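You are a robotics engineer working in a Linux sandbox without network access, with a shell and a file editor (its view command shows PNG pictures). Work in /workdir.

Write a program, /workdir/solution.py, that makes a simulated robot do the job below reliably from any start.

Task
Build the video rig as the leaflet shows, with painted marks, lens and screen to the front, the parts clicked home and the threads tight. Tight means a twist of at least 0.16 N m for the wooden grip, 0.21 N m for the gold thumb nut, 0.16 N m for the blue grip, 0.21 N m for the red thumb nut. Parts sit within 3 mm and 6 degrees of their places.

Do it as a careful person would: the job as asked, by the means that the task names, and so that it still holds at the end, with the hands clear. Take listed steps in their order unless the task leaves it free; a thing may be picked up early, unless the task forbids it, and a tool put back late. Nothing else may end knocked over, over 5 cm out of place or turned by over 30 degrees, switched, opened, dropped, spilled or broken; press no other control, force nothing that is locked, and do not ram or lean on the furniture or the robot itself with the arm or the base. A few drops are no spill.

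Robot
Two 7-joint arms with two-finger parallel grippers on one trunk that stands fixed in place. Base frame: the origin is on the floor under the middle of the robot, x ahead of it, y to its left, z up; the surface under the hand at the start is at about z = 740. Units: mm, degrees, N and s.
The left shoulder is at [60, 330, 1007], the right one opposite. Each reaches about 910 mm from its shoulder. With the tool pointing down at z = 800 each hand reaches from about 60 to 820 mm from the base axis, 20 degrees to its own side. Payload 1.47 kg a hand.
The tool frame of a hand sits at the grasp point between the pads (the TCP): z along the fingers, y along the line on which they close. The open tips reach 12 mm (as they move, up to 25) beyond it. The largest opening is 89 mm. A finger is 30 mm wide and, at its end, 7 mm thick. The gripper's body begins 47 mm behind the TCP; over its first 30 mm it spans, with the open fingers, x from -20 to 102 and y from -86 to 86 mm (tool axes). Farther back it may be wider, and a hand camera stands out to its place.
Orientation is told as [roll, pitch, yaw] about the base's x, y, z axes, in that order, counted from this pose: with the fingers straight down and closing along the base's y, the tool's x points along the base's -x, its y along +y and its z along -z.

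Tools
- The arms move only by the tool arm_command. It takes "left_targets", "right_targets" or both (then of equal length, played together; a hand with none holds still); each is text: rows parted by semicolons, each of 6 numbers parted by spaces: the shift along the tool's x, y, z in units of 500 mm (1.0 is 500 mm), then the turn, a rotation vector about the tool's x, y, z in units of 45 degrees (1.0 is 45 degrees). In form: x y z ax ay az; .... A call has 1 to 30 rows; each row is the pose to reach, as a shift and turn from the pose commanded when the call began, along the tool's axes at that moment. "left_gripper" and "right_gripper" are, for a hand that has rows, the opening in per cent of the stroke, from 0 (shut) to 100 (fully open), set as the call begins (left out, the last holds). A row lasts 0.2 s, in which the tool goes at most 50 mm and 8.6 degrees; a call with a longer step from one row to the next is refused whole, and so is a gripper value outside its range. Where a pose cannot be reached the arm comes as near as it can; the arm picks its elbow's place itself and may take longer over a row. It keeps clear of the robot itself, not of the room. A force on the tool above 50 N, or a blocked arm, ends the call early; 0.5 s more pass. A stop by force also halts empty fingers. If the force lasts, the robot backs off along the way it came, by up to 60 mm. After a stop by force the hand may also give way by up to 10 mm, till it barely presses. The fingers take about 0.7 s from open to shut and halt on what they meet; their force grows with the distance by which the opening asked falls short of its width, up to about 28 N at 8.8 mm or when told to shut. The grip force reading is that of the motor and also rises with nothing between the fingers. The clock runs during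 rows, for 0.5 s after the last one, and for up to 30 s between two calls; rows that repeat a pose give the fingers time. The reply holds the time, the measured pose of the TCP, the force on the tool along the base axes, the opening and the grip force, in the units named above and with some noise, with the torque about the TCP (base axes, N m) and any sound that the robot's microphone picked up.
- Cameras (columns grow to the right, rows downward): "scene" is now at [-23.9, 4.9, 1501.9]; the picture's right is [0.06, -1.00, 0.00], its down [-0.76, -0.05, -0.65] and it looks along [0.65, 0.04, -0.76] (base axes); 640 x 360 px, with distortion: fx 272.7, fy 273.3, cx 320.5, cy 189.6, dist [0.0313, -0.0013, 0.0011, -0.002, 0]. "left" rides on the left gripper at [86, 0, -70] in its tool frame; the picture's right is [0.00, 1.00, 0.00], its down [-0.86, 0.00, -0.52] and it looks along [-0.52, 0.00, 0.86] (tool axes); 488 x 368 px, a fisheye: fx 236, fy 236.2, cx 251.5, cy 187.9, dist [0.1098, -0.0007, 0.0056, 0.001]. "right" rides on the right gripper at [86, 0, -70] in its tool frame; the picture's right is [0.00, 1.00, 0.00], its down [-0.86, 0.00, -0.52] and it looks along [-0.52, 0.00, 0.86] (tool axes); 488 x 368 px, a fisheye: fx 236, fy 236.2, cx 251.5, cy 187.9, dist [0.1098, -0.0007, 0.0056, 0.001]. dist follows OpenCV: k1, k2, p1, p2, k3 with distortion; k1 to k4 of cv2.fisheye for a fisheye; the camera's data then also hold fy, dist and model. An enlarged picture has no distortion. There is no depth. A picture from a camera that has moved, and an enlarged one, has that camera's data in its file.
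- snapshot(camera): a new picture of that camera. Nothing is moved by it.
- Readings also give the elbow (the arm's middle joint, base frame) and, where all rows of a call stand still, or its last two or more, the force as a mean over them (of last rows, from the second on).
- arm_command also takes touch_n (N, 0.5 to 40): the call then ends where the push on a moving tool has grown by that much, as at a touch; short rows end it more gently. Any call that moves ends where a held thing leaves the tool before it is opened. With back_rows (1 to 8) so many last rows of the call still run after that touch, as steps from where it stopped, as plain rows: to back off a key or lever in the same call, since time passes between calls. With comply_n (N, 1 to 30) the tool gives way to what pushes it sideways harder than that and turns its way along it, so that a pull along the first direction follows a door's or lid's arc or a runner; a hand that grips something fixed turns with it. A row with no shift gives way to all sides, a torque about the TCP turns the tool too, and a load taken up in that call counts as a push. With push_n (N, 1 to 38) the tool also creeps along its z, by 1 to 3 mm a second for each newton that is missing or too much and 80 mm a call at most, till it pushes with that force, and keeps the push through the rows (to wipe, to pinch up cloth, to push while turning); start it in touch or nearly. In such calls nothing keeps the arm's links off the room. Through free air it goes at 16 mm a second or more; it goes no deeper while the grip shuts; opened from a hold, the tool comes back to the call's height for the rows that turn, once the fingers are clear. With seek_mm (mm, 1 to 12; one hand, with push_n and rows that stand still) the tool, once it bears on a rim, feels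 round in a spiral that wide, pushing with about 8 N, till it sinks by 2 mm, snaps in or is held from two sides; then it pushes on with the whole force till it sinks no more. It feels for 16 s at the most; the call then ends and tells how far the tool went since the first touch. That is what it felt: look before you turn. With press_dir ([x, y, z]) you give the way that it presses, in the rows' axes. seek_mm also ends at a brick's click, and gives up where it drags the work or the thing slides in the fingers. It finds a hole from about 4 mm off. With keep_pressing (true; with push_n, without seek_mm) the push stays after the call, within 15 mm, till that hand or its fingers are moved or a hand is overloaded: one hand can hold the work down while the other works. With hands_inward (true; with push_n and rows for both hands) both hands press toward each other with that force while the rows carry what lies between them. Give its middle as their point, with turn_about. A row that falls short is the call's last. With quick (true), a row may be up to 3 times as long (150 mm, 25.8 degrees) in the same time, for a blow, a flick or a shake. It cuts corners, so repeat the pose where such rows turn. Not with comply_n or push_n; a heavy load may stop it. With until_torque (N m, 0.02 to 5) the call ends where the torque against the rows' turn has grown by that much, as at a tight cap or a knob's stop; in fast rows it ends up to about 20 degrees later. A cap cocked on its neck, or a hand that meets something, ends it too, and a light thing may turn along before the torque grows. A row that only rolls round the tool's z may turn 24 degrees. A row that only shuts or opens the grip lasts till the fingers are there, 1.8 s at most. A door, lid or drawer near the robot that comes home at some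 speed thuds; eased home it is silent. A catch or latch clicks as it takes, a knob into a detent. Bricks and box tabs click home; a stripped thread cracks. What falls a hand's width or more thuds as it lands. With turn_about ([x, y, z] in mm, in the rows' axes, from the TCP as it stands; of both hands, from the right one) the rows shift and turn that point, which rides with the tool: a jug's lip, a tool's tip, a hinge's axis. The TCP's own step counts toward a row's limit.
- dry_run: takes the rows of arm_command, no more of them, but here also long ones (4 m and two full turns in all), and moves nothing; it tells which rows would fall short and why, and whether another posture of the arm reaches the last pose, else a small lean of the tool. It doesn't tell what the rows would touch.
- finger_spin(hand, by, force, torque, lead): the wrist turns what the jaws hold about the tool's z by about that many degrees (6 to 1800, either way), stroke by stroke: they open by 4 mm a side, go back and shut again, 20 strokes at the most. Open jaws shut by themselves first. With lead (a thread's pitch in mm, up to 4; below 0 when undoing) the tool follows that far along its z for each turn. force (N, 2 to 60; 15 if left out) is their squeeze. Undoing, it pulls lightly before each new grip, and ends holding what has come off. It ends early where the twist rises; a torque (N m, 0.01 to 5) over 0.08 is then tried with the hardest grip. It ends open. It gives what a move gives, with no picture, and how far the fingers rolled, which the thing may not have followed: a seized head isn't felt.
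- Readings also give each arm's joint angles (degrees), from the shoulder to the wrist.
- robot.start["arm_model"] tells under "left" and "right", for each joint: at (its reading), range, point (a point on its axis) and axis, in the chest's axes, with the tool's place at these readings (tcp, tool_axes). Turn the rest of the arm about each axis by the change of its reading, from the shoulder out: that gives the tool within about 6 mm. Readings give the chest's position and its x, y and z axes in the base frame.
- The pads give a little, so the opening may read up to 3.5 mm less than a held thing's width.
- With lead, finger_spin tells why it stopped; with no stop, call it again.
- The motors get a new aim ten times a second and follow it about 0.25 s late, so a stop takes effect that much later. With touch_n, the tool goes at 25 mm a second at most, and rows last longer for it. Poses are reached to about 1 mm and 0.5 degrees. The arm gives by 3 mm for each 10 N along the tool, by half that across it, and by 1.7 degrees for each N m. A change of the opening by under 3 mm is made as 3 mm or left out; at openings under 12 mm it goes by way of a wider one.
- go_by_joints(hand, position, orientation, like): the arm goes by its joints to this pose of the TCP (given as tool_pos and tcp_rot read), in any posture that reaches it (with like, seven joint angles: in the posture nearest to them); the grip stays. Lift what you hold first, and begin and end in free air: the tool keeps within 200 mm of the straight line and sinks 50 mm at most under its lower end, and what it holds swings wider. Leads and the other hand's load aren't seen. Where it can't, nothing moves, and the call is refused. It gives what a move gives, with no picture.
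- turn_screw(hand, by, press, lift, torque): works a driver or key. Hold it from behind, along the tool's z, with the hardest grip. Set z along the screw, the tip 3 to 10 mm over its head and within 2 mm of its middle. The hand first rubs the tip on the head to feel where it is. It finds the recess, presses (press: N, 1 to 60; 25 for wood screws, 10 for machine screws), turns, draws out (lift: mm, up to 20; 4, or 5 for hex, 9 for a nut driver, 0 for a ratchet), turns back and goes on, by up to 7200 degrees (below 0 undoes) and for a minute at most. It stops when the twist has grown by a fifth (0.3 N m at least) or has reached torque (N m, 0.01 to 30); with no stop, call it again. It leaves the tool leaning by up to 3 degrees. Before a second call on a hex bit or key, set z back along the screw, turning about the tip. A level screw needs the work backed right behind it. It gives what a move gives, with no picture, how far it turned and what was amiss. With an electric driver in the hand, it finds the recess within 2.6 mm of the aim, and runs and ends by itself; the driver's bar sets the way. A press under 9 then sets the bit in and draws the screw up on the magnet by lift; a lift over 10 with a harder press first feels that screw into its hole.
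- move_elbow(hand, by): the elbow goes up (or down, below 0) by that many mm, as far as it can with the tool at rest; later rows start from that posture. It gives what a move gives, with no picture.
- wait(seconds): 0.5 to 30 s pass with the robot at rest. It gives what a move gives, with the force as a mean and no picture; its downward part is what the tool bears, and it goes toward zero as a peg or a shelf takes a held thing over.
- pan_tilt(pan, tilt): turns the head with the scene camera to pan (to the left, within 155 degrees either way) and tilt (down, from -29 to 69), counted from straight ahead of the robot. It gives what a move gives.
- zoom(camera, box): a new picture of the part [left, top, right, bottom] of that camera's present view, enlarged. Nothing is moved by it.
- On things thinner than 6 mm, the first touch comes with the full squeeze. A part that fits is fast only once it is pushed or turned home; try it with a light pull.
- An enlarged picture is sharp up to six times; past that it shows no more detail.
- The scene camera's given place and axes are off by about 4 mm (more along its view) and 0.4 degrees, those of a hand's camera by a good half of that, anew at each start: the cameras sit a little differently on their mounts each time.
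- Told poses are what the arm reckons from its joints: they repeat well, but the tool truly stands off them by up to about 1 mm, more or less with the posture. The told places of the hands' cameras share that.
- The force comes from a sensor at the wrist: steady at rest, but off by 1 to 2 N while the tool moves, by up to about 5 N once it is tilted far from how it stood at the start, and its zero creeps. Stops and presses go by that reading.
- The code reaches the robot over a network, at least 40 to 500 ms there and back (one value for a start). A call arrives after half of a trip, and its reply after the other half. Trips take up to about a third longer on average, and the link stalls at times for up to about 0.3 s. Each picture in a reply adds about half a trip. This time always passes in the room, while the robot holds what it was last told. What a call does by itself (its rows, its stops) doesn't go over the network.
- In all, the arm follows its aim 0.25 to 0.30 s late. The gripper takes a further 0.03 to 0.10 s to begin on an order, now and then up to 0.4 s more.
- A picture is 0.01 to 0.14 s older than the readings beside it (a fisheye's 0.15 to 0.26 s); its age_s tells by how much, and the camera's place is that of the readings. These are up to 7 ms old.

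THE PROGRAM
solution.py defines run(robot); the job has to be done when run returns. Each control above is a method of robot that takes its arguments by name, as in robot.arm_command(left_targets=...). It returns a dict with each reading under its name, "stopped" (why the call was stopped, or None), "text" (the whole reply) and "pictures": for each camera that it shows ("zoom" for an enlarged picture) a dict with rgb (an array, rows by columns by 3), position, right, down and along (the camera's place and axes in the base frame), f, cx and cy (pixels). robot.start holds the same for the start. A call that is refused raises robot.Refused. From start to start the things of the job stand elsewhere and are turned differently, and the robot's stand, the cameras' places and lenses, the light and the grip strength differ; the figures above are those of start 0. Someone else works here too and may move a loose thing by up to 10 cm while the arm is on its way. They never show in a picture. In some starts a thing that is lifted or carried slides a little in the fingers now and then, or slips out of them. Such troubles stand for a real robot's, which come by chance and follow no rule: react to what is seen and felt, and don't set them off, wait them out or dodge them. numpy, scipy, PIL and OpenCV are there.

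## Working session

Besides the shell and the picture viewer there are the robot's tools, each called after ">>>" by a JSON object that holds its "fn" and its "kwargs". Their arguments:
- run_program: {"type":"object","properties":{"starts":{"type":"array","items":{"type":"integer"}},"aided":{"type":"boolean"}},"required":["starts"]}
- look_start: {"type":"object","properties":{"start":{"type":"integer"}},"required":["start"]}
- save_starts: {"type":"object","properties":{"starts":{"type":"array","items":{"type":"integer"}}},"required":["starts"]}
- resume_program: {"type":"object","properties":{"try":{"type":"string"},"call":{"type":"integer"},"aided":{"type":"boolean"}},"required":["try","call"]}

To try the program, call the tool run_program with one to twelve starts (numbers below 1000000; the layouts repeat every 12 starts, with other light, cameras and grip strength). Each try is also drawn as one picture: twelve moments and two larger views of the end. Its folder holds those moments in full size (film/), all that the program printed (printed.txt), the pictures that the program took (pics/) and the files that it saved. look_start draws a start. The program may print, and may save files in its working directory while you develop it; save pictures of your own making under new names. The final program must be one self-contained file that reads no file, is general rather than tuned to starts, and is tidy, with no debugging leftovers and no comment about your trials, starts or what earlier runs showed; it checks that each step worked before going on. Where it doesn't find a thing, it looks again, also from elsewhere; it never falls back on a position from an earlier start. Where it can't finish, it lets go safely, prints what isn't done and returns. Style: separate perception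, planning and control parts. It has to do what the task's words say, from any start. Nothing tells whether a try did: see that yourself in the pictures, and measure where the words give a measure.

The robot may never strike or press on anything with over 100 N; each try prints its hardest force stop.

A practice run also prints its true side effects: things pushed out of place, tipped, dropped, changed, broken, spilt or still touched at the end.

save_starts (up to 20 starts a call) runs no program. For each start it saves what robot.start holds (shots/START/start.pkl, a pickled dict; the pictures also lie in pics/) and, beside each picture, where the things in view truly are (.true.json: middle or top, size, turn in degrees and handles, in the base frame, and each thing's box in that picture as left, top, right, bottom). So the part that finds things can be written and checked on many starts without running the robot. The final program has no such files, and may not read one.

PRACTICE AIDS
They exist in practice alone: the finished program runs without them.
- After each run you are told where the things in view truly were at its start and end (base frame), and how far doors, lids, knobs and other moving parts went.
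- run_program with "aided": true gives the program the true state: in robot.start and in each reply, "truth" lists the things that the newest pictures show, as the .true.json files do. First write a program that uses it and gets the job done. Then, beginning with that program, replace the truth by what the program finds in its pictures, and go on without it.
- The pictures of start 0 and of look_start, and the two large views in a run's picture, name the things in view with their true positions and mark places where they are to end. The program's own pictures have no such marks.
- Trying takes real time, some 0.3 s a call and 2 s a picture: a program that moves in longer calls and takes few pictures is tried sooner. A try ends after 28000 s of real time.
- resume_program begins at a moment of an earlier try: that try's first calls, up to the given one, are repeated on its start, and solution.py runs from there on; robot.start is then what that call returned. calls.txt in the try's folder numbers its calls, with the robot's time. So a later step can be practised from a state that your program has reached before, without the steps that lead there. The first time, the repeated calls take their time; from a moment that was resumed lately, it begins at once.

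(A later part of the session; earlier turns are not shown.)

```bash
cd /workdir; cat src/a_common.py src/b_parts.py
```

```text
"""Builds the video rig of the leaflet with two arms.

The file has five parts: geometry and part models, perception, planning, control, and the job itself.
Units are mm, N and degrees; a pose is a 4 x 4 matrix. Every part's own frame is the base frame as the
part sits in the finished rig: the front is -x, and z = 0 is its lowest face.
"""
import copy
import itertools
import os
import re
from contextlib import suppress
from dataclasses import dataclass
from functools import cached_property, lru_cache, partial

os.environ.setdefault("OPENBLAS_NUM_THREADS", "1")

import cv2
import numpy as np
from scipy.optimize import least_squares
from scipy.spatial import ConvexHull, cKDTree
from scipy.spatial.transform import Rotation

cv2.setNumThreads(1)

X, Y, Z = np.eye(3)
HANDS = ("left", "right")


class Trouble(Exception):
    """A step did not work out; the caller may look again and retry."""


# ======================================================================================================
# Geometry
# ======================================================================================================

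def unit(v):
    v = np.asarray(v, float)
    return v / np.maximum(np.linalg.norm(v, axis=-1, keepdims=True), 1e-12)


def rot(vector):
    """Rotation matrices from rotation vectors in degrees."""
    return Rotation.from_rotvec(np.array(vector, float), degrees=True).as_matrix()


def rotvec(R):
    return Rotation.from_matrix(R).as_rotvec(degrees=True)


def pose(p=(0, 0, 0), R=np.eye(3)):
    p, R = np.asarray(p, float), np.asarray(R, float)
    T = np.zeros(np.broadcast_shapes(p.shape[:-1], R.shape[:-2]) + (4, 4))
    T[..., :3, :3], T[..., :3, 3], T[..., 3, 3] = R, p, 1
    return T


def inv(T):
    R = np.swapaxes(T[..., :3, :3], -1, -2)
    return pose(-(R @ T[..., :3, 3:])[..., 0], R)


def apply(T, points):
    return np.asarray(points) @ np.swapaxes(T[..., :3, :3], -1, -2) + (T[:3, 3] if T.ndim == 2 else T[..., None, :3, 3])


def shifted(T, by):
    return pose(by) @ T


def turned(T, vector, about):
    """The pose turned by a rotation vector (base axes) about a point."""
    R = rot(vector)
    return pose(about - (R @ np.asarray(about)[..., None])[..., 0], R) @ T


def gap(A, B):
    """Distance and angle between two poses."""
    cosine = (np.einsum("...ij,...ij", A[..., :3, :3], B[..., :3, :3]) - 1) / 2
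    return np.linalg.norm(A[..., :3, 3] - B[..., :3, 3], axis=-1), np.degrees(np.arccos(np.clip(cosine, -1, 1)))


def angle(a, b):
    return np.degrees(np.arccos(np.clip(np.sum(unit(a) * unit(b), -1), -1, 1)))


def aligning(a, b):
    """The smallest rotation vector that takes direction a to direction b."""
    axis = np.cross(unit(a), unit(b))
    if np.linalg.norm(axis) < 1e-6:
        axis = np.cross(a, np.eye(3)[np.argmin(np.abs(a))])
    return unit(axis) * angle(a, b)


def between(A, B, shares):
    shares = np.asarray(shares, float)[:, None]
    return pose(A[:3, 3] + shares * (B[:3, 3] - A[:3, 3]), A[:3, :3] @ rot(shares * rotvec(A[:3, :3].T @ B[:3, :3])))


def frame_along(direction):
    """A rotation whose z is the direction."""
    return rot(aligning(Z, direction))


def sphere(count):
    """Evenly spread directions."""
    k = np.arange(count) + 0.5
    z, a = 1 - 2 * k / count, k * np.pi * (3 - 5 ** 0.5)
    return np.c_[np.sqrt(1 - z * z) * np.cos(a), np.sqrt(1 - z * z) * np.sin(a), z]


def thinned(items, count):
    return items[np.linspace(0, len(items) - 1, count).astype(int)]


def box(xs, ys, zs, colour):
    return [(np.array(list(itertools.product(xs, ys, zs)), float), colour)]


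def span(size, middle=0.0):
    return middle - size / 2, middle + size / 2


def barrel(axis, middle, rings, colour, sides=24):
    """A convex body of revolution; rings are (place along the axis, radius)."""
    a = np.arange(sides) * 2 * np.pi / sides
    points = [np.insert(np.c_[np.cos(a), np.sin(a)] * r + middle, axis, s, axis=1) for s, r in rings]
    return [(np.vstack(points), colour)]


def socket(xs, ys, zs, hole_x, hole_y, chamfer, colour):
    """Four walls round a rectangular hole with a chamfered mouth."""
    walls = []
    corners = [(0, 0), (0, 1), (1, 1), (1, 0)]
    for pair in zip(corners, corners[1:] + corners[:1]):
        points = []
        for i, j in pair:
            wide = hole_x[i] + chamfer * (2 * i - 1), hole_y[j] + chamfer * (2 * j - 1)
            points += [(xs[i], ys[j], zs[0]), (xs[i], ys[j], zs[1]), (*wide, zs[1]),
                       (hole_x[i], hole_y[j], zs[1] - chamfer), (hole_x[i], hole_y[j], zs[0])]
        walls.append((np.array(points, float), colour))
    return walls


class Shape:
    """A union of convex pieces. A flat piece is a painted patch; the colour None stands for any."""

    def __init__(self, pieces):
        flat = [np.linalg.svd(v - v.mean(0), compute_uv=False)[2] < 1e-6 for v, _ in pieces]
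        self.pieces = [pieces[i] for i in np.argsort(flat, kind="stable")]
        self.solids = len(pieces) - sum(flat)
        self.colours = [c for _, c in self.pieces]
        self.vertices = np.vstack([v for v, _ in self.pieces[:self.solids]])
        self.low, self.high = self.vertices.min(0), self.vertices.max(0)
        self.middle = (self.low + self.high) / 2
        self.radius = np.linalg.norm(self.vertices - self.middle, axis=1).max()
        planes, edges = [], []
        for index, (v, _) in enumerate(self.pieces):
            own_planes, own_edges = self._hull(v) if index < self.solids else self._patch(v)
            planes.append(own_planes)
            edges += [(v[a], v[b], index, m, n) for a, b, m, n in own_edges]
        self.planes = np.vstack(planes).astype(np.float32)
        self.starts = np.cumsum([0] + [len(p) for p in planes])
        self._sample_edges(edges, max(1.2, self.radius / 80))

    @staticmethod
    def _hull(v):
        hull = ConvexHull(v)
        normals = hull.equations[:, :3]
        edges = []
        for i, j in zip(*np.nonzero(hull.neighbors > np.arange(len(normals))[:, None])):
            other = hull.neighbors[i, j]
            if normals[i] @ normals[other] < 0.9995:
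                edges.append((*np.delete(hull.simplices[i], j), normals[i], normals[other]))
        return hull.equations[np.unique(hull.equations.round(3) + 0.0, axis=0, return_index=True)[1]], edges

    @staticmethod
    def _patch(v):
        axes = np.linalg.svd(v - v.mean(0))[2]
        hull = ConvexHull(v @ axes[:2].T)
        level = v[0] @ axes[2]
        planes = np.vstack([np.c_[hull.equations[:, :2] @ axes[:2], hull.equations[:, 2]],
                            [*axes[2], -level - 0.1], [*-axes[2], level - 0.1]])
        return planes, [(a, b, axes[2], -axes[2]) for a, b in hull.simplices]

    def _sample_edges(self, edges, pitch):
        """Keeps points on the creases, on the borders of colours and on the facets of round faces."""
        a, b, piece, m, n = (np.array(column) for column in zip(*edges))
        length = np.linalg.norm(b - a, axis=1)
        counts = np.maximum(1, np.round(length / pitch)).astype(int)
        k = np.repeat(np.arange(len(a)), counts)
        share = np.concatenate([(np.arange(c) + 0.5) / c for c in counts])
        points, along, piece, m, n = a[k] + share[:, None] * (b - a)[k], unit(b - a)[k], piece[k], m[k], n[k]
        across = np.cross(along, m)
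        inside = np.array([self.depths(points + 0.25 * (np.cos(t) * m + np.sin(t) * across)) < 1e-3
                           for t in (np.arange(16) + 0.5) * np.pi / 8])
        filled = inside.any(2).sum(0)
        colours = np.array([str(c) for c in self.colours])
        two_tone = (inside.any(0) & (colours[:self.solids] != colours[piece][:, None])).any(1)
        crease = np.sum(m * n, 1) < 0.85
        sharp = crease & ((np.abs(filled - 8) > 1) | two_tone) | (piece >= self.solids)
        keep = (filled < 15) & (sharp | ~crease & (filled <= 8))
        self.edge_points, self.edge_along, self.edge_length = points[keep], along[keep], (length / counts)[k][keep]
        self.edge_faces, self.edge_sharp = np.stack([m, n], 1)[keep], sharp[keep]

    def depths(self, points):
        """How far each point is outside each solid piece (a lower bound; negative inside)."""
        planes = self.planes[:self.starts[self.solids]]
        heights = np.asarray(points, np.float32) @ planes[:, :3].T + planes[:, 3]
        return np.maximum.reduceat(heights, self.starts[:self.solids], axis=1)

    def distance(self, points):
        return self.depths(points).min(1)

    def cast(self, origins, directions, painted=False):
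        """Where each ray enters each piece; inf if it misses."""
        count = len(self.pieces) if painted else self.solids
        planes, starts = self.planes[:self.starts[count]], self.starts[:count]
        heights = np.atleast_2d(origins).astype(np.float32) @ planes[:, :3].T + planes[:, 3]
        slopes = np.atleast_2d(directions).astype(np.float32) @ planes[:, :3].T
        slopes[slopes == 0] = 1e-9
        t = -heights / slopes
        entry = np.maximum.reduceat(np.where(slopes < 0, t, np.float32(-np.inf)), starts, axis=1)
        leave = np.minimum.reduceat(np.where(slopes > 0, t, np.float32(np.inf)), starts, axis=1)
        return np.where((entry < leave) & (leave > 0), entry, np.inf)

    def scan(self, R, pitch, painted=False):
        """A depth map, seen against the z of R: its two scales, the heights (nan if empty), the pieces hit."""
        corners = self.vertices @ R
        low, high = corners.min(0), corners.max(0)
        us, vs = (np.linspace(a + 0.2, b - 0.2, int((b - a) / pitch) + 2) for a, b in zip(low[:2], high[:2]))
        origins = np.array(list(itertools.product(us, vs, [high[2] + 1]))) @ R.T
        entry = np.vstack([self.cast(chunk, -R[:, 2], painted) for chunk in np.array_split(origins, len(origins) // 2000 + 1)])
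        heights = np.where(np.isfinite(entry.min(1)), high[2] + 1 - entry.min(1), np.nan)
        return us, vs, heights.reshape(len(us), -1), entry.argmin(1).reshape(len(us), -1)

    def surface(self, R, pitch, painted=False):
        """The points seen against the z of R, the piece of each and the area that each stands for."""
        us, vs, heights, piece = self.scan(R, pitch, painted)
        i, j = np.nonzero(np.isfinite(heights))
        area = (us[-1] - us[0]) * (vs[-1] - vs[0]) / heights.size
        return np.c_[us[i], vs[j], heights[i, j]] @ R.T, piece[i, j], area

    @cached_property
    def skin(self):
        """Points all over the outside, for checking clearances."""
        sides = [self.surface(frame_along(d), 3.5)[0] for d in (X, -X, Y, -Y, Z, -Z)]
        points = np.vstack([self.vertices, self.edge_points[self.edge_sharp][::2]] + sides)
        return points[np.sort(np.unique(np.floor(points / 1.5), axis=0, return_index=True)[1])]

    def hides(self, points, eye):
        """Which points this shape hides from the eye."""
        rays = unit(eye - points)
        offset = self.middle - points
        ahead = np.sum(offset * rays, 1)
        near = (np.sum(offset ** 2, 1) - ahead ** 2 < self.radius ** 2) & (ahead > -self.radius)
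        hidden = np.zeros(len(points), bool)
        if near.any():
            entry = self.cast(points[near] + 0.6 * rays[near], rays[near]).min(1)
            hidden[near] = entry < np.linalg.norm(eye - points[near], axis=1)
        return hidden

    def visible_edges(self, eye, most=500):
        """Indices of edge samples that make a line in a picture from the eye, and the length of each."""
        facing = np.einsum("nkj,nj->nk", self.edge_faces, eye - self.edge_points) > 0
        index = np.nonzero(np.where(self.edge_sharp, facing.any(1), facing[:, 0] != facing[:, 1]))[0]
        step = len(index) // most + 1
        index = index[::step]
        index = index[~self.hides(self.edge_points[index] + 0.1 * self.edge_faces[index].sum(1), eye)]
        return index, self.edge_length[index] * step


# ======================================================================================================
# The kit
# ======================================================================================================

FRONT_X, STUD_X, STUD_Y, SHOE_Y = -48.6, 45.0, 97.2, 161.0
MAT_THICKNESS = 8.0


def disc(axis, middle, place, radius, colour, sides=24):
    return barrel(axis, middle, [(place, radius)], colour, sides)


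def shoe(x, y, zs, outer, colour):
    return socket(span(outer, x), span(outer, y), zs, span(15, x), span(15, y), 0.0, colour)


def foot(height):
    return box(span(13.6), span(13.6), (0, height), None)


def plate_model():
    pieces = box(span(168), span(238), (0, 12), "steel")
    for x, depth, width in ((FRONT_X, 52.8, 77.0), (STUD_X, 43.0, 57.2)):
        pieces += socket(span(depth + 7.6, x), span(width + 7.6), (12, 16.8), span(depth, x), span(width), 0.0, "black")
    for side in (1, -1):
        pieces += barrel(2, (STUD_X, side * STUD_Y), [(12, 3), (25, 3)], None, 12)
        for x, y in itertools.product(range(-70, 70, 15), (60, 75, 90, 105)):
            if y < 80 or x < 25:
                pieces += disc(2, (x, side * y), 12.5, 2.7, "black", 8)
    return pieces


def holder_model():
    pieces = box(span(51.5), span(75.8), (0, 8), "black") + box((-25.75, -22.5), span(55.8), (8, 15.6), "yellow")
    for side in (1, -1):
        pieces += box(span(51.5), (side * 32.5, side * 37.9), (8, 77.5), "black")
        for rib in ((-25.75, -20.5), (-14.5, -3), (3, 14.5), (20.5, 25.75)):
            pieces += box(rib, (side * 27.9, side * 32.5), (8, 77.5), "black")
    return pieces


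def release_model():
    return (box(span(41.6), span(55.6), (0, 13.7), "red") + box(span(13.8), span(19.6), (13.7, 18.6), None)
            + box([-21.2], span(16), (6, 11), "white")
            + box(span(34), (15, 25), [13.9], "black") + box(span(34), (-25, -15), [13.9], "black"))


def camera_model():
    depth = span(39.8)
    prism = np.vstack([box((-22.8, 20.8), span(36.8), [65], None)[0][0], box((-17, 20.8), span(27.4), [79.7], None)[0][0]])
    return (box(depth, span(111.7), (0, 4), "black") + box(depth, span(111.7), (4, 30), "white")
            + socket(depth, (0, 55.85), (30, 65), span(16, 4), span(31, 37), 0.0, "white")
            + socket(depth, (-55.85, 0), (30, 65), span(3.4, 4), span(24.8, -38), 0.0, "white")
            + [(prism, "white")] + shoe(1, 0, (79.7, 85.3), 19.5, None)
            + barrel(0, (0, 34.4), [(-19.9, 25), (-61.5, 25)], "black")
            + barrel(2, (-22, 43), [(1, 9), (4, 12), (55, 12), (61, 7)], "black", 16)
            + box([20.1], span(76), (12, 58), None))


def card_model(size, colour):
    return box(span(size[0]), span(size[1]), (0, size[2]), colour)


def tabbed_model(size, tab, colour):
    return card_model(size, colour) + box(span(size[0]), span(tab[0]), (size[2], tab[1]), colour)


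def filter_model(colour):
    glass = disc(0, (0, 39.6), -2.5, 25.3, None) + disc(0, (0, 39.6), 2.5, 25.3, None)
    return tabbed_model((4.8, 63.6, 73.4), (25.5, 91.4), colour) + glass


def hood_model():
    a = np.arange(32) * np.pi / 16
    c, s = np.cos(a), np.sin(a)
    mouth = 36 * (np.abs(c) ** 3.6 + np.abs(s) ** 3.6) ** (-1 / 3.6)
    flare = np.vstack([np.c_[0 * a - 12, 25.7 * c, 39.8 + 25.7 * s], np.c_[0 * a - 38, mouth * c, 39.8 + mouth * s]])
    return (tabbed_model((4.8, 63.6, 73.5), (25.5, 85.5), "black") + [(flare, "black")]
            + barrel(0, (0, 39.8), [(-12, 25.7), (-2.4, 25.7)], "black") + disc(0, (0, 39.8), 2.5, 23.3, None))


def level_model():
    return (box(span(20.6), span(20.6), (6, 21.7), "lime") + box(span(13.6), span(13.6), (0, 6), None)
            + disc(2, (0, 0), 21.8, 6.1, None, 16))


def grip_model(colour):
    return (barrel(2, (0, 0), [(0, 12.3), (17, 12.3)], None)
            + barrel(2, (0, 0), [(17, 12.8), (28, 14.9), (108, 14.9), (119, 13)], colour)
            + barrel(2, (0, 0), [(119, 12.5), (125, 12.5)], None) + barrel(2, (0, 0), [(125, 3), (146, 3)], None, 12))


def bar_model():
    pieces = box(span(28), span(360), (0, 9.6), "steel")
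    for y in (-SHOE_Y, 0, SHOE_Y):
        pieces += shoe(0, y, (9.6, 22.5), 22, "black")
    for side in (1, -1):
        marks = (side * 21, side * 75.5)
        pieces += disc(2, (0, side * STUD_Y), 9.7, 5, None, 16) + box((-14, -6.3), marks, [9.7], "red")
        pieces += box([-14.1], marks, (1, 9.6), "red")
    return pieces


def nut_model(colour):
    return (barrel(2, (0, 0), [(4, 14.7), (14.7, 14.7)], colour) + barrel(2, (0, 0), [(0, 10), (4, 10)], colour)
            + disc(2, (0, 0), 14.8, 4.3, None, 16) + disc(2, (0, 0), -0.1, 4.3, None, 16))


def mount_model():
    return (socket(span(58), span(30.5), (21.8, 28.4), span(51), span(23), 0.0, "red") + foot(18.3)
            + box(span(58), span(30.5), (18.3, 21.8), "red") + box([-29.3], span(16), (20.5, 26), "white"))


def light_model():
    pieces = (socket(span(33.5), span(75.4), (30, 67.6), span(15.7, 4), span(41), 0.0, "grey") + foot(18.4)
              + box(span(33.5), span(75.4), (18.4, 30), "grey") + box((-25.3, -16.75), span(75.4), (18.4, 21.2), "grey")
              + box([-17], span(61), (22, 63), "leds"))
    for side in (1, -1):
        pieces += box((-22.2, -16.75), (side * 33.6, side * 37.7), (21.2, 67.6), "grey")
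        pieces += box((-25.3, -22.2), (side * 30, side * 37.7), (21.2, 67.6), "grey")
    return pieces


def monitor_model():
    return box(span(15.8), span(86.3), (18.6, 74.8), "grey") + box([-8.1], span(78), (24, 70.3), "screen") + foot(18.6)


def mic_model():
    axis = (0, 16.9)
    return (box(span(49), span(20.5), (0, 25.4), "metal") + barrel(0, axis, [(24.5, 10.4), (50.7, 10.4)], "metal")
            + barrel(0, axis, [(-33.5, 7), (-24.5, 7)], "black") + box(span(10.2, 9.3), span(6.4), [25.7], "black")
            + barrel(0, axis, [(-63.1, 7), (-61, 11.4), (-56, 14.9), (-37, 14.9), (-33.5, 11.3)], "grey"))


@dataclass(eq=False)
class Part:
    """A kind of thing, and how it goes into the rig."""
    name: str
    model: list
    parent: str = None
    seat: tuple = (0, 0, 0)     # its place in the parent's frame
    entry: float = 0.0          # how far it goes into or over its parent
    joint: str = "click"        # "click", "thread" or "lay"
    turns: int = 1              # in how many turns about z it looks the same
    press: tuple = ()           # the point on its top where it is pressed home
    mark: tuple = None          # the box of the mark on its front, its colour, and the share that the colour covers
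    tight: float = 0.0          # the twist that its thread needs
    travel: float = 0.0         # how far its thread draws it down
    tender: tuple = ()          # faces (axis, place) that are not to be gripped
    fixed: bool = False         # it is always found upright

    @cached_property
    def shape(self):
        return Shape(self.model)

    @cached_property
    def bulk(self):
        """Its centre of mass and a guess of its weight."""
        axes = [np.linspace(a, b, 25)[1::2] for a, b in zip(self.shape.low, self.shape.high)]
        grid = np.array(list(itertools.product(*axes)))
        inside = self.shape.distance(grid) < 0
        return grid[inside].mean(0), inside.mean() * np.prod(self.shape.high - self.shape.low) * 1e-5

    @cached_property
    def spins(self):
        """The turns that leave it as it is."""
        return pose(R=rot(np.outer(np.arange(self.turns) * 360 / self.turns, Z)))

    @cached_property
    def twins(self):
        """The half turns after which only its mark tells the difference; no turn comes first."""
        halves = [turned(np.eye(4), 180 * axis, self.shape.middle) for axis in (Z, X, Y)] if self.mark else []
        return [np.eye(4)] + [T for T in halves if np.mean(self.shape.distance(apply(T, self.shape.skin)) > 1) < 0.06]

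    @cached_property
    def mark_place(self):
        return np.array([np.mean(limits) for limits in self.mark[0]])

    @cached_property
    def mark_normal(self):
        return -X if len(self.mark[0][0]) == 1 else Z

    @cached_property
    def faces(self):
        """The ways in which it can lie: its downward direction, and the lean in degrees that topples it."""
        if self.fixed:
            return [(-Z, 90.0)]
        vertices, centre = self.shape.vertices, self.bulk[0]
        found = []
        for *down, offset in np.unique(ConvexHull(vertices).equations.round(4) + 0.0, axis=0):
            R = frame_along(down)
            base = (vertices[vertices @ down + offset > -0.3] - centre) @ R
            room = -ConvexHull(base[:, :2], qhull_options="QJ").equations[:, 2].max()
            found.append((np.array(down), np.degrees(np.arctan2(room, base[:, 2].max()))))
        faces = []
        for down, lean in sorted(found, key=lambda face: -face[1]):
            if lean > 2 and all(angle(self.spins[:, :3, :3] @ down, other).min() > 14 for other, _ in faces):
                faces.append((down, lean))
        return faces


def label(size, colour):
    return ([-size[0] / 2], span(size[1] * 0.6), (size[2] - 16, size[2] - 6)), colour, 0.15


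ORANGE, TEAL, CARD = (14.6, 29.7, 43.7), (14.4, 39.5, 47.5), (2.1, 23.8, 31.7)
ROUND = 24
PLATE = Part("base plate", plate_model(), fixed=True)
KIT = [
    Part("filter holder", holder_model(), "base plate", (FRONT_X, 0, 12), 4,
         press=(0, 0, 8), mark=(([-25.75], span(50), (9, 14.5)), "yellow", 0.9)),
    Part("release plate", release_model(), "base plate", (STUD_X, 0, 12), 4,
         press=(0, 0, 19), mark=(([-21.2], span(13), (7, 10)), "white", 0.9)),
    Part("camera", camera_model(), "release plate", (0, 0, 14), 5, press=(1, 0, 86)),
    Part("orange battery", card_model(ORANGE, "orange"), "camera", (4, 37, 31), 34,
         press=(0, 0, 44), mark=label(ORANGE, "black")),
    Part("bubble level", level_model(), "camera", (1, 0, 80), 6, turns=4, press=(0, 0, 22)),
    Part("memory card", card_model(CARD, "blue"), "camera", (4, -38, 43), 22,
         press=(0, 0, 32), mark=label(CARD, "white")),
    Part("purple filter", filter_model("purple"), "filter holder", (17.5, 0, 8), 70, turns=2, press=(0, 0, 92)),
    Part("yellow filter", filter_model("yellow"), "filter holder", (0, 0, 8), 70, turns=2, press=(0, 0, 92)),
    Part("lens hood", hood_model(), "filter holder", (-17.5, 0, 8), 70, press=(0, 0, 86), tender=[(0, -38.0)]),
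    Part("wooden grip", grip_model("brown"), "base plate", (STUD_X, STUD_Y, 12), 13, "thread", ROUND, tight=0.16, travel=6),
    Part("blue grip", grip_model("blue"), "base plate", (STUD_X, -STUD_Y, 12), 13, "thread", ROUND, tight=0.16, travel=6),
    Part("top bar", bar_model(), "base plate", (STUD_X, 0, 137), 21, "lay",
         mark=(((-13, -7.5), (25, 72), [9.7]), "red", 0.9)),
    Part("gold thumb nut", nut_model("gold"), "top bar", (0, STUD_Y, 10), 11, "thread", ROUND, tight=0.21, travel=6),
    Part("red thumb nut", nut_model("red"), "top bar", (0, -STUD_Y, 10), 11, "thread", ROUND, tight=0.21, travel=6),
    Part("mic mount", mount_model(), "top bar", (0, SHOE_Y, 10), 13,
         press=(0, 0, 22), mark=(([-29.3], span(12), (21.5, 25)), "white", 0.9)),
    Part("LED light", light_model(), "top bar", (0, 0, 10), 13, press=(0, 0, 68)),
    Part("monitor", monitor_model(), "top bar", (0, -SHOE_Y, 10), 13,
         press=(0, 0, 75), mark=(([-8.1], span(70), (28, 66)), "screen", 0.9)),
    Part("diffuser", tabbed_model((3.9, 65.4, 45), (23.5, 61.5), "white"), "LED light", (-19.5, 0, 21.2), 46,
         turns=2, press=(0, 0, 62)),
    Part("teal battery", card_model(TEAL, "teal"), "LED light", (4, 0, 32), 36,
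         press=(0, 0, 48), mark=label(TEAL, "white")),
    Part("microphone", mic_model(), "mic mount", (0, 0, 21.8), 6.6, press=(0, 0, 26),
         tender=[(0, -63.1), (1, 14.9), (2, 31.8)]),
]
PARTS = {part.name: part for part in [PLATE] + KIT}
LEAFLET = Part("leaflet", [(np.array([(x, y, z) for y in span(425) for x, z in ((0, 0), (160, 0), (160, 260))], float), "white")],
               fixed=True)
```

```bash
cd /workdir; cat src/g_control.py; cat src/e_tracking.py
```

```text
# ======================================================================================================
# Control
# ======================================================================================================

class Slipped(Trouble):
    """The hand has lost what it held."""


class Arms:
    """The robot's readings and its moves."""

    def __init__(self, robot):
        self.robot, self.readings = robot, robot.start
        self.clicks = 0

    def call(self, name, **arguments):
        """Runs a control of the robot, and returns why it stopped early, if it did."""
        try:
            reply = getattr(self.robot, name)(**arguments)
        except self.robot.Refused as refusal:
            raise Trouble(str(refusal)) from refusal
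        self.readings = {**self.readings, **reply}
        self.clicks += bool(re.search(r"heard:.*(snap|click)", reply["text"]))
        return reply["stopped"]

    def tool(self, hand):
        turn = Rotation.from_euler("xyz", self.readings[f"{hand}_tcp_rot"], degrees=True).as_matrix()
        return pose(self.readings[f"{hand}_tool_pos"], turn @ DOWN)

    def opening(self, hand):
        return float(np.clip(self.readings[f"{hand}_gripper_width"], 0, STROKE))

    def bodies(self, camera):
        """The convex bodies of the robot that may stand in this camera's way."""
        found, cube = [], corners(np.array([[(-55.0,) * 3, (55.0,) * 3]]))[0]
        for hand in HANDS:
            tool, boxes = self.tool(hand), hand_boxes(self.opening(hand))
            if hand == camera:
                boxes = finger_boxes(self.opening(hand))
                boxes[:, 0, 2] = np.maximum(boxes[:, 0, 2], -85)
            elif camera == "scene":
                joints = [shoulder(hand), self.readings[f"{hand}_elbow"], posture(hand, tool)[2], apply(tool, -250 * Z)]
                found += [np.vstack([a + cube, b + cube]) for a, b in zip(joints, joints[1:])]
            else:
                continue
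            found += list(apply(tool, np.vstack([corners(boxes), corners(boxes) * [1, -1, 1]])))
        return found

    def command(self, steps, opening=None, **options):
        """One call; steps holds, by hand, the poses to pass in the frame of the tool as it stands."""
        for hand, poses in steps.items():
            rows = np.c_[poses[:, :3, 3] / 500, rotvec(poses[:, :3, :3]) / 45]
            options[f"{hand}_targets"] = ";".join(" ".join(f"{value:.6f}" for value in row) for row in rows)
            if opening is not None:
                options[f"{hand}_gripper"] = float(np.clip(100 * opening / STROKE, 0, 100))
        return self.call("arm_command", **options)

    def follow(self, hand, poses, opening=None, **options):
        """Passes through the poses; returns why it stopped early, if it did."""
        start = self.tool(hand)
        while len(poses):
            steps = inv(start) @ poses[:30]
            steps = steps[np.maximum.accumulate(gap(steps, np.eye(4))[1]) < 168]
            stopped = self.command({hand: steps}, opening, **options)
            if stopped:
                return stopped
            start, poses, opening = poses[len(steps) - 1], poses[len(steps):], None
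        return None

    def move(self, hand, T, step=30.0, **options):
        return self.follow(hand, line(self.tool(hand), T, step), **options)

    def settle(self, hand, T, within=0.35):
        """Corrects what is left of the way to a pose in free air."""
        for _ in range(3):
            if np.less(gap(self.tool(hand), T), (within, 0.6 * within)).all() or self.move(hand, T):
                break

    def stay(self, hand, rows=2, opening=None, **options):
        return self.command({hand: np.tile(np.eye(4), (rows, 1, 1))}, opening, **options)

    def push(self, hand, force, **options):
        """Presses straight down with this force, giving way to the sides."""
        return self.stay(hand, push_n=force, comply_n=1, press_dir=(-self.tool(hand)[2, :3]).tolist(), **options)

    def go_by_joints(self, hand, T):
        """Takes up a pose in free air with the elbow up and the wrist unwound."""
        away = T[:3, 3] - shoulder(hand)
        like = [-SIDE[hand] * np.degrees(np.arctan2(away[1], away[0])), 10, 0, 100, 0, 70, SIDE[hand] * posture(hand, T)[1]]
        turn = Rotation.from_matrix(T[:3, :3] @ DOWN).as_euler("xyz", degrees=True)
        self.call("go_by_joints", hand=hand, position=T[:3, 3].tolist(), orientation=turn.tolist(), like=np.array(like).tolist())


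class Eyes:
    """Takes enlarged pictures of places in the room."""

    def __init__(self, arms):
        self.arms = arms
        self.lenses = dict(arms.robot.start["pictures"])
        self.mounts = {camera: np.eye(4) for camera in ("scene",) + HANDS}

    def face_table(self):
        self.arms.call("pan_tilt", pan=0, tilt=50)
        self.lenses["scene"] = self.arms.robot.snapshot(camera="scene")["pictures"]["scene"]

    def bounds(self, camera, points):
        """The corners of the box that points take up in a camera's plain picture."""
        lens = self.lenses[camera]
        if camera == "scene":
            local = (points - lens["position"]) @ np.c_[lens["right"], lens["down"], lens["along"]]
            flat = local[:, :2] / local[:, 2:]
        else:
            local = apply(inv(self.arms.tool(camera) @ HAND_CAMERA), points)
            flat = unit(local[:, :2]) * np.radians(np.minimum(angle(local, Z), 42))[:, None]
        pixels = flat * (1 + lens["dist"][0] * np.sum(flat ** 2, 1, keepdims=True)) * lens["f"] + [lens["cx"], lens["cy"]]
        return pixels.min(0), pixels.max(0)

    def picture(self, camera, low, high):
        size = np.array(self.lenses[camera]["rgb"].shape[1::-1])
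        half = np.clip((high - low) / 2, size / 12 if camera == "scene" else 50, size / 2)
        middle = np.clip((low + high) / 2, half, size - half)
        shot = self.arms.robot.zoom(camera=camera, box=np.r_[middle - half, middle + half].round().astype(int).tolist())
        return Picture(shot["pictures"]["zoom"], camera, self.mounts[camera], self.arms.bodies(camera))

    def close_up(self, camera, place, radius):
        return self.picture(camera, *self.bounds(camera, place + radius * sphere(40)))

    def tiles(self, camera, region, levels, columns, rows):
        """Pictures that together cover a region of the table."""
        low, high = self.bounds(camera, np.array(list(itertools.product(*region, levels)), float))
        low, high = np.maximum(low, 0), np.minimum(high, self.lenses[camera]["rgb"].shape[1::-1])
        size = (high - low) / [columns, rows]
        return [self.picture(camera, low + size * cell - 2, low + size * cell + size + 2)
                for cell in itertools.product(range(columns), range(rows))]


def parked(hand):
    return upright_tool((300, 620 * SIDE[hand], 1060), 180 + 50 * SIDE[hand])


@dataclass
class Grip:
    """A part in a hand; its pose is in the tool's frame."""
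    hand: str
    load: Thing
    grasp: np.record


class Hands:
    """Moves the hands about the scene, one at a time, and takes and leaves things."""

    def __init__(self, arms, scene):
        self.arms, self.scene = arms, scene
        self.grip = None

    def held(self):
        return Thing(self.grip.load.part, self.arms.tool(self.grip.hand) @ self.grip.load.pose)

    def check_grip(self):
        """Raises Slipped if the fingers have closed on nothing; the part is then believed to lie below."""
        if self.grip and self.arms.opening(self.grip.hand) < max(self.grip.grasp.width - 6, 0.3 * self.grip.grasp.width):
            self.scene.loose[self.grip.load.part] = self.held()
            self.grip = None
            raise Slipped("it slipped out of the fingers")

    def park(self, hand):
        if gap(self.arms.tool(hand), parked(hand))[0] > 20:
            self.travel(hand, parked(hand), alone=True)

    def travel(self, hand, T, opening=None, alone=False):
        """Goes to a pose over the things that are in the way, once the other hand is out of it."""
        arms = self.arms
        if not alone:
            self.park(HANDS[1 - HANDS.index(hand)])
        load = self.grip.load if self.grip and self.grip.hand == hand else None
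        path = route(hand, arms.tool(hand), T, self.scene.obstacles(), max(arms.opening(hand), opening or 0), load)
        stopped = arms.follow(hand, np.array([*path, T]), opening)
        self.check_grip()
        if stopped or np.greater(gap(arms.tool(hand), T), (12, 5)).any():
            raise Trouble(f"the hand did not get there ({stopped})")

    def withdraw(self, hand, by=45.0):
        """Draws the hand back along its fingers."""
        self.arms.move(hand, raised(hand, backed(self.arms.tool(hand), by), 0), 15)

    def take(self, hand, thing, grasp):
        """From in front of a thing: reaches in, shuts the fingers and lifts it."""
        arms, tool = self.arms, thing.pose @ grasp.pose
        arms.move(hand, backed(tool, STANDOFF - 22))
        arms.move(hand, backed(tool, 1), 5, touch_n=4)
        if gap(arms.tool(hand), tool)[0] > 4.5:
            raise Trouble("the fingers met something on their way in")
        arms.settle(hand, tool, 0.6)
        arms.stay(hand, 1, grasp.width - 10)
        if not -4.5 < arms.opening(hand) - grasp.width < 2.5 or arms.opening(hand) < 0.3 * grasp.width:
            arms.stay(hand, 1, arms.opening(hand) + 14)
            raise Trouble("the fingers did not find it as thick as it is")
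        local = inv(arms.tool(hand)) @ thing.pose
        squared = turned(local, aligning(local[:3, :3] @ grasp.pose[:3, 1], Y), apply(local, grasp.centre))
        self.grip = Grip(hand, Thing(thing.part, shifted(squared, -apply(squared, grasp.centre)[1] * Y)), grasp)
        del self.scene.loose[thing.part]
        stopped = arms.move(hand, shifted(arms.tool(hand), LIFT * Z), 7, touch_n=14)
        self.check_grip()
        if stopped:
            raise Trouble("it is caught on something")

    def let_go(self, spread):
        """Opens the fingers and returns the thing as it was left."""
        thing, (hand, width) = self.held(), (self.grip.hand, self.grip.grasp.width)
        self.arms.stay(hand, 1, width + spread)
        self.grip = None
        return thing

    def set_down(self, T):
        """From above: lowers the held part onto the ground in this pose, lets go and withdraws."""
        arms, hand = self.arms, self.grip.hand
        tool = T @ inv(self.grip.load.pose)
        arms.move(hand, shifted(tool, 4 * Z), 6, touch_n=4) or arms.move(hand, shifted(tool, -5 * Z), 1.2, touch_n=2.5)
        self.check_grip()
        thing = self.let_go(11.0)
        self.scene.loose[thing.part] = Thing(thing.part, self.scene.ground.settled(thing.part, thing.pose))
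        self.withdraw(hand, STANDOFF)

    def engage(self, seat, rise):
        """From just above its seat: lowers the held part in, feeling round if it lands on the rim."""
        arms, hand, part = self.arms, self.grip.hand, self.grip.load.part
        tool = seat @ inv(self.grip.load.pose)
        deepest = max(rise, part.travel)

        def height():
            return self.held().pose[2, 3] - seat[2, 3]

        for offset in SEARCH:
            aim = shifted(tool, seat[:3, :2] @ offset)
            above = shifted(aim, (part.entry + 2.5) * Z)
            arms.move(hand, above, 8)
            arms.settle(hand, above, 0.25)
            arms.move(hand, shifted(aim, max(part.entry - 8, deepest) * Z), 1.5, touch_n=3)
            if height() > part.entry - 5 and height() > deepest + 1:
                arms.push(hand, 4)
            self.check_grip()
            if height() < max(part.entry - 4, deepest + 2.8):
                break
            arms.move(hand, shifted(arms.tool(hand), 4 * Z))
        else:
            raise Trouble("it does not go in")
        for _ in range(3):
            if height() > deepest + 3:
                arms.move(hand, shifted(arms.tool(hand), (deepest + 1 - height()) * Z), 3, touch_n=6, comply_n=1)
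        self.check_grip()
        return height()

    def press_home(self, hand, tool):
        """From just above: presses with shut fingertips, harder each time, till the part clicks."""
        arms, clicks = self.arms, self.arms.clicks
        arms.settle(hand, shifted(tool, 9 * Z), 0.6)
        for force in (10, 18, 27, 36):
            if arms.clicks == clicks:
                arms.push(hand, force)
        arms.move(hand, raised(hand, shifted(arms.tool(hand), 35 * Z), 0), 12)
        return arms.clicks > clicks

    def screw_on(self, torque):
        """Starts the held part on its thread under a light push, then spins it till it is tight."""
        arms, hand = self.arms, self.grip.hand
        for _ in range(2):
            arms.command({hand: pose(R=rot(np.outer(np.arange(1, 7) * 17.5, Z)))}, push_n=6, comply_n=1)
        arms.push(hand, 1)
        for _ in range(4):
            stopped = arms.call("finger_spin", hand=hand, by=900, force=20, torque=torque, lead=THREAD_PITCH)
            if stopped or "stopped" in arms.readings["text"]:
                break
        thing, self.grip = self.held(), None
        return thing, "torque asked for" in arms.readings["text"]


THREAD_PITCH = 1.27
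SEARCH = [np.zeros(2)] + [radius * np.array([np.cos(a), np.sin(a)])
                          for radius, count in ((1.0, 4), (1.9, 6)) for a in np.arange(count) * 2 * np.pi / count]


# ======================================================================================================
# Perception: keeping track of things
# ======================================================================================================

def recheck(thing, views, ground, others):
    """A loose thing as fresh views show it at about the same place, or None if it is not there."""
    kept = best_sighting(thing.part, [thing.pose], views, ground, others)
    fresh = reconsider(thing, views, ground, others)
    best = kept if kept and (fresh is None or kept.merit > 0.88 * fresh.merit) else fresh
    return best.thing if best and best.quality > 0.5 else None


def facing(thing, views, others):
    """Of the poses that differ only by the place of its mark, the one that the views bear out; and if they are sure."""
    twins = [Thing(thing.part, thing.pose @ T) for T in thing.part.twins]
    shown = np.array([mark_shown(twin, views, others) for twin in twins])
    best = shown.argmax() if shown.max() > shown[0] + 0.2 else 0
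    return twins[best], shown[best] - np.delete(shown, best).max(initial=-1) > 0.45


def fit_in_hand(thing, tool, views, others):
    """A guess of a held thing, fitted to the views; it may have slid or swung between the pads."""
    part, frame, spread = thing.part, tool @ pose(12 * Z), np.array([4, 0.4, 4, 0.8, 6, 0.8])

    def merit(poses):
        area, length, _, lines = agreement(part, poses, views)
        return area / (0.2 * part.shape.radius + 2) + length - 0.1 * lines

    steps = np.random.default_rng(0).normal(0, 1, (1500, 6)) * [5, 0, 5, 0, 11, 0]
    poses = Guess([thing], spread, frame).motion(steps) @ thing.pose
    rated = []
    for bonus, T in [(1.1, thing.pose)] + [(1.0, T) for _, T in distinct(part, zip(merit(poses), poses), 3, 6)]:
        guess = Guess([Thing(part, T)], spread, frame)
        fit_edges([guess], [view.picture for view in views], others, (4, 3, 2, 1.3, 0.8))
        rated.append((bonus * (merit(guess.pose[None])[0] + guess.seen * (guess.support - 0.4)), guess))
    return max(rated, key=lambda pair: pair[0])[1]


def fit_rig(scene, pictures, others):
    """Fits the rig as one body, if it is about where it was; returns whether it is."""
    plate = scene.rig[PLATE].pose
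    guess = Guess(list(scene.rig.values()), [4, 4, 1, 0.1, 0.1, 1.5], plate)
    fit_edges([guess], pictures, others, (5, 4, 3, 2, 1.3, 0.8))
    if guess.support > 0.45:
        scene.move_rig(levelled(guess.pose) @ inv(plate))
    return guess.support > 0.45


def levelled(T):
    return pose(T[:3, 3], rot(aligning(T[:3, 2], Z)) @ T[:3, :3])


def fit_pair(held, parent, pictures, others):
    """Fits a guess of a part together with the thing that takes it, so that their relation is exact; returns its seat."""
    seat = parent.pose @ pose(held.things[0].part.seat)
    holder = Guess([parent], [0.8, 0.8, 0.5, 0.3, 0.3, 0.7], seat)
    fit_edges([held, holder], pictures, others, (1.6, 1.2, 0.8, 0.8))
    return holder.pose @ pose(held.things[0].part.seat)


def whole_rig(scene):
    """What has been built so far as one part, in the base plate's frame."""
    back = inv(scene.rig[PLATE].pose)
    return Part("rig", [(apply(back @ thing.pose, points), colour)
                        for thing in scene.rig.values() for points, colour in thing.part.model], fixed=True)
```

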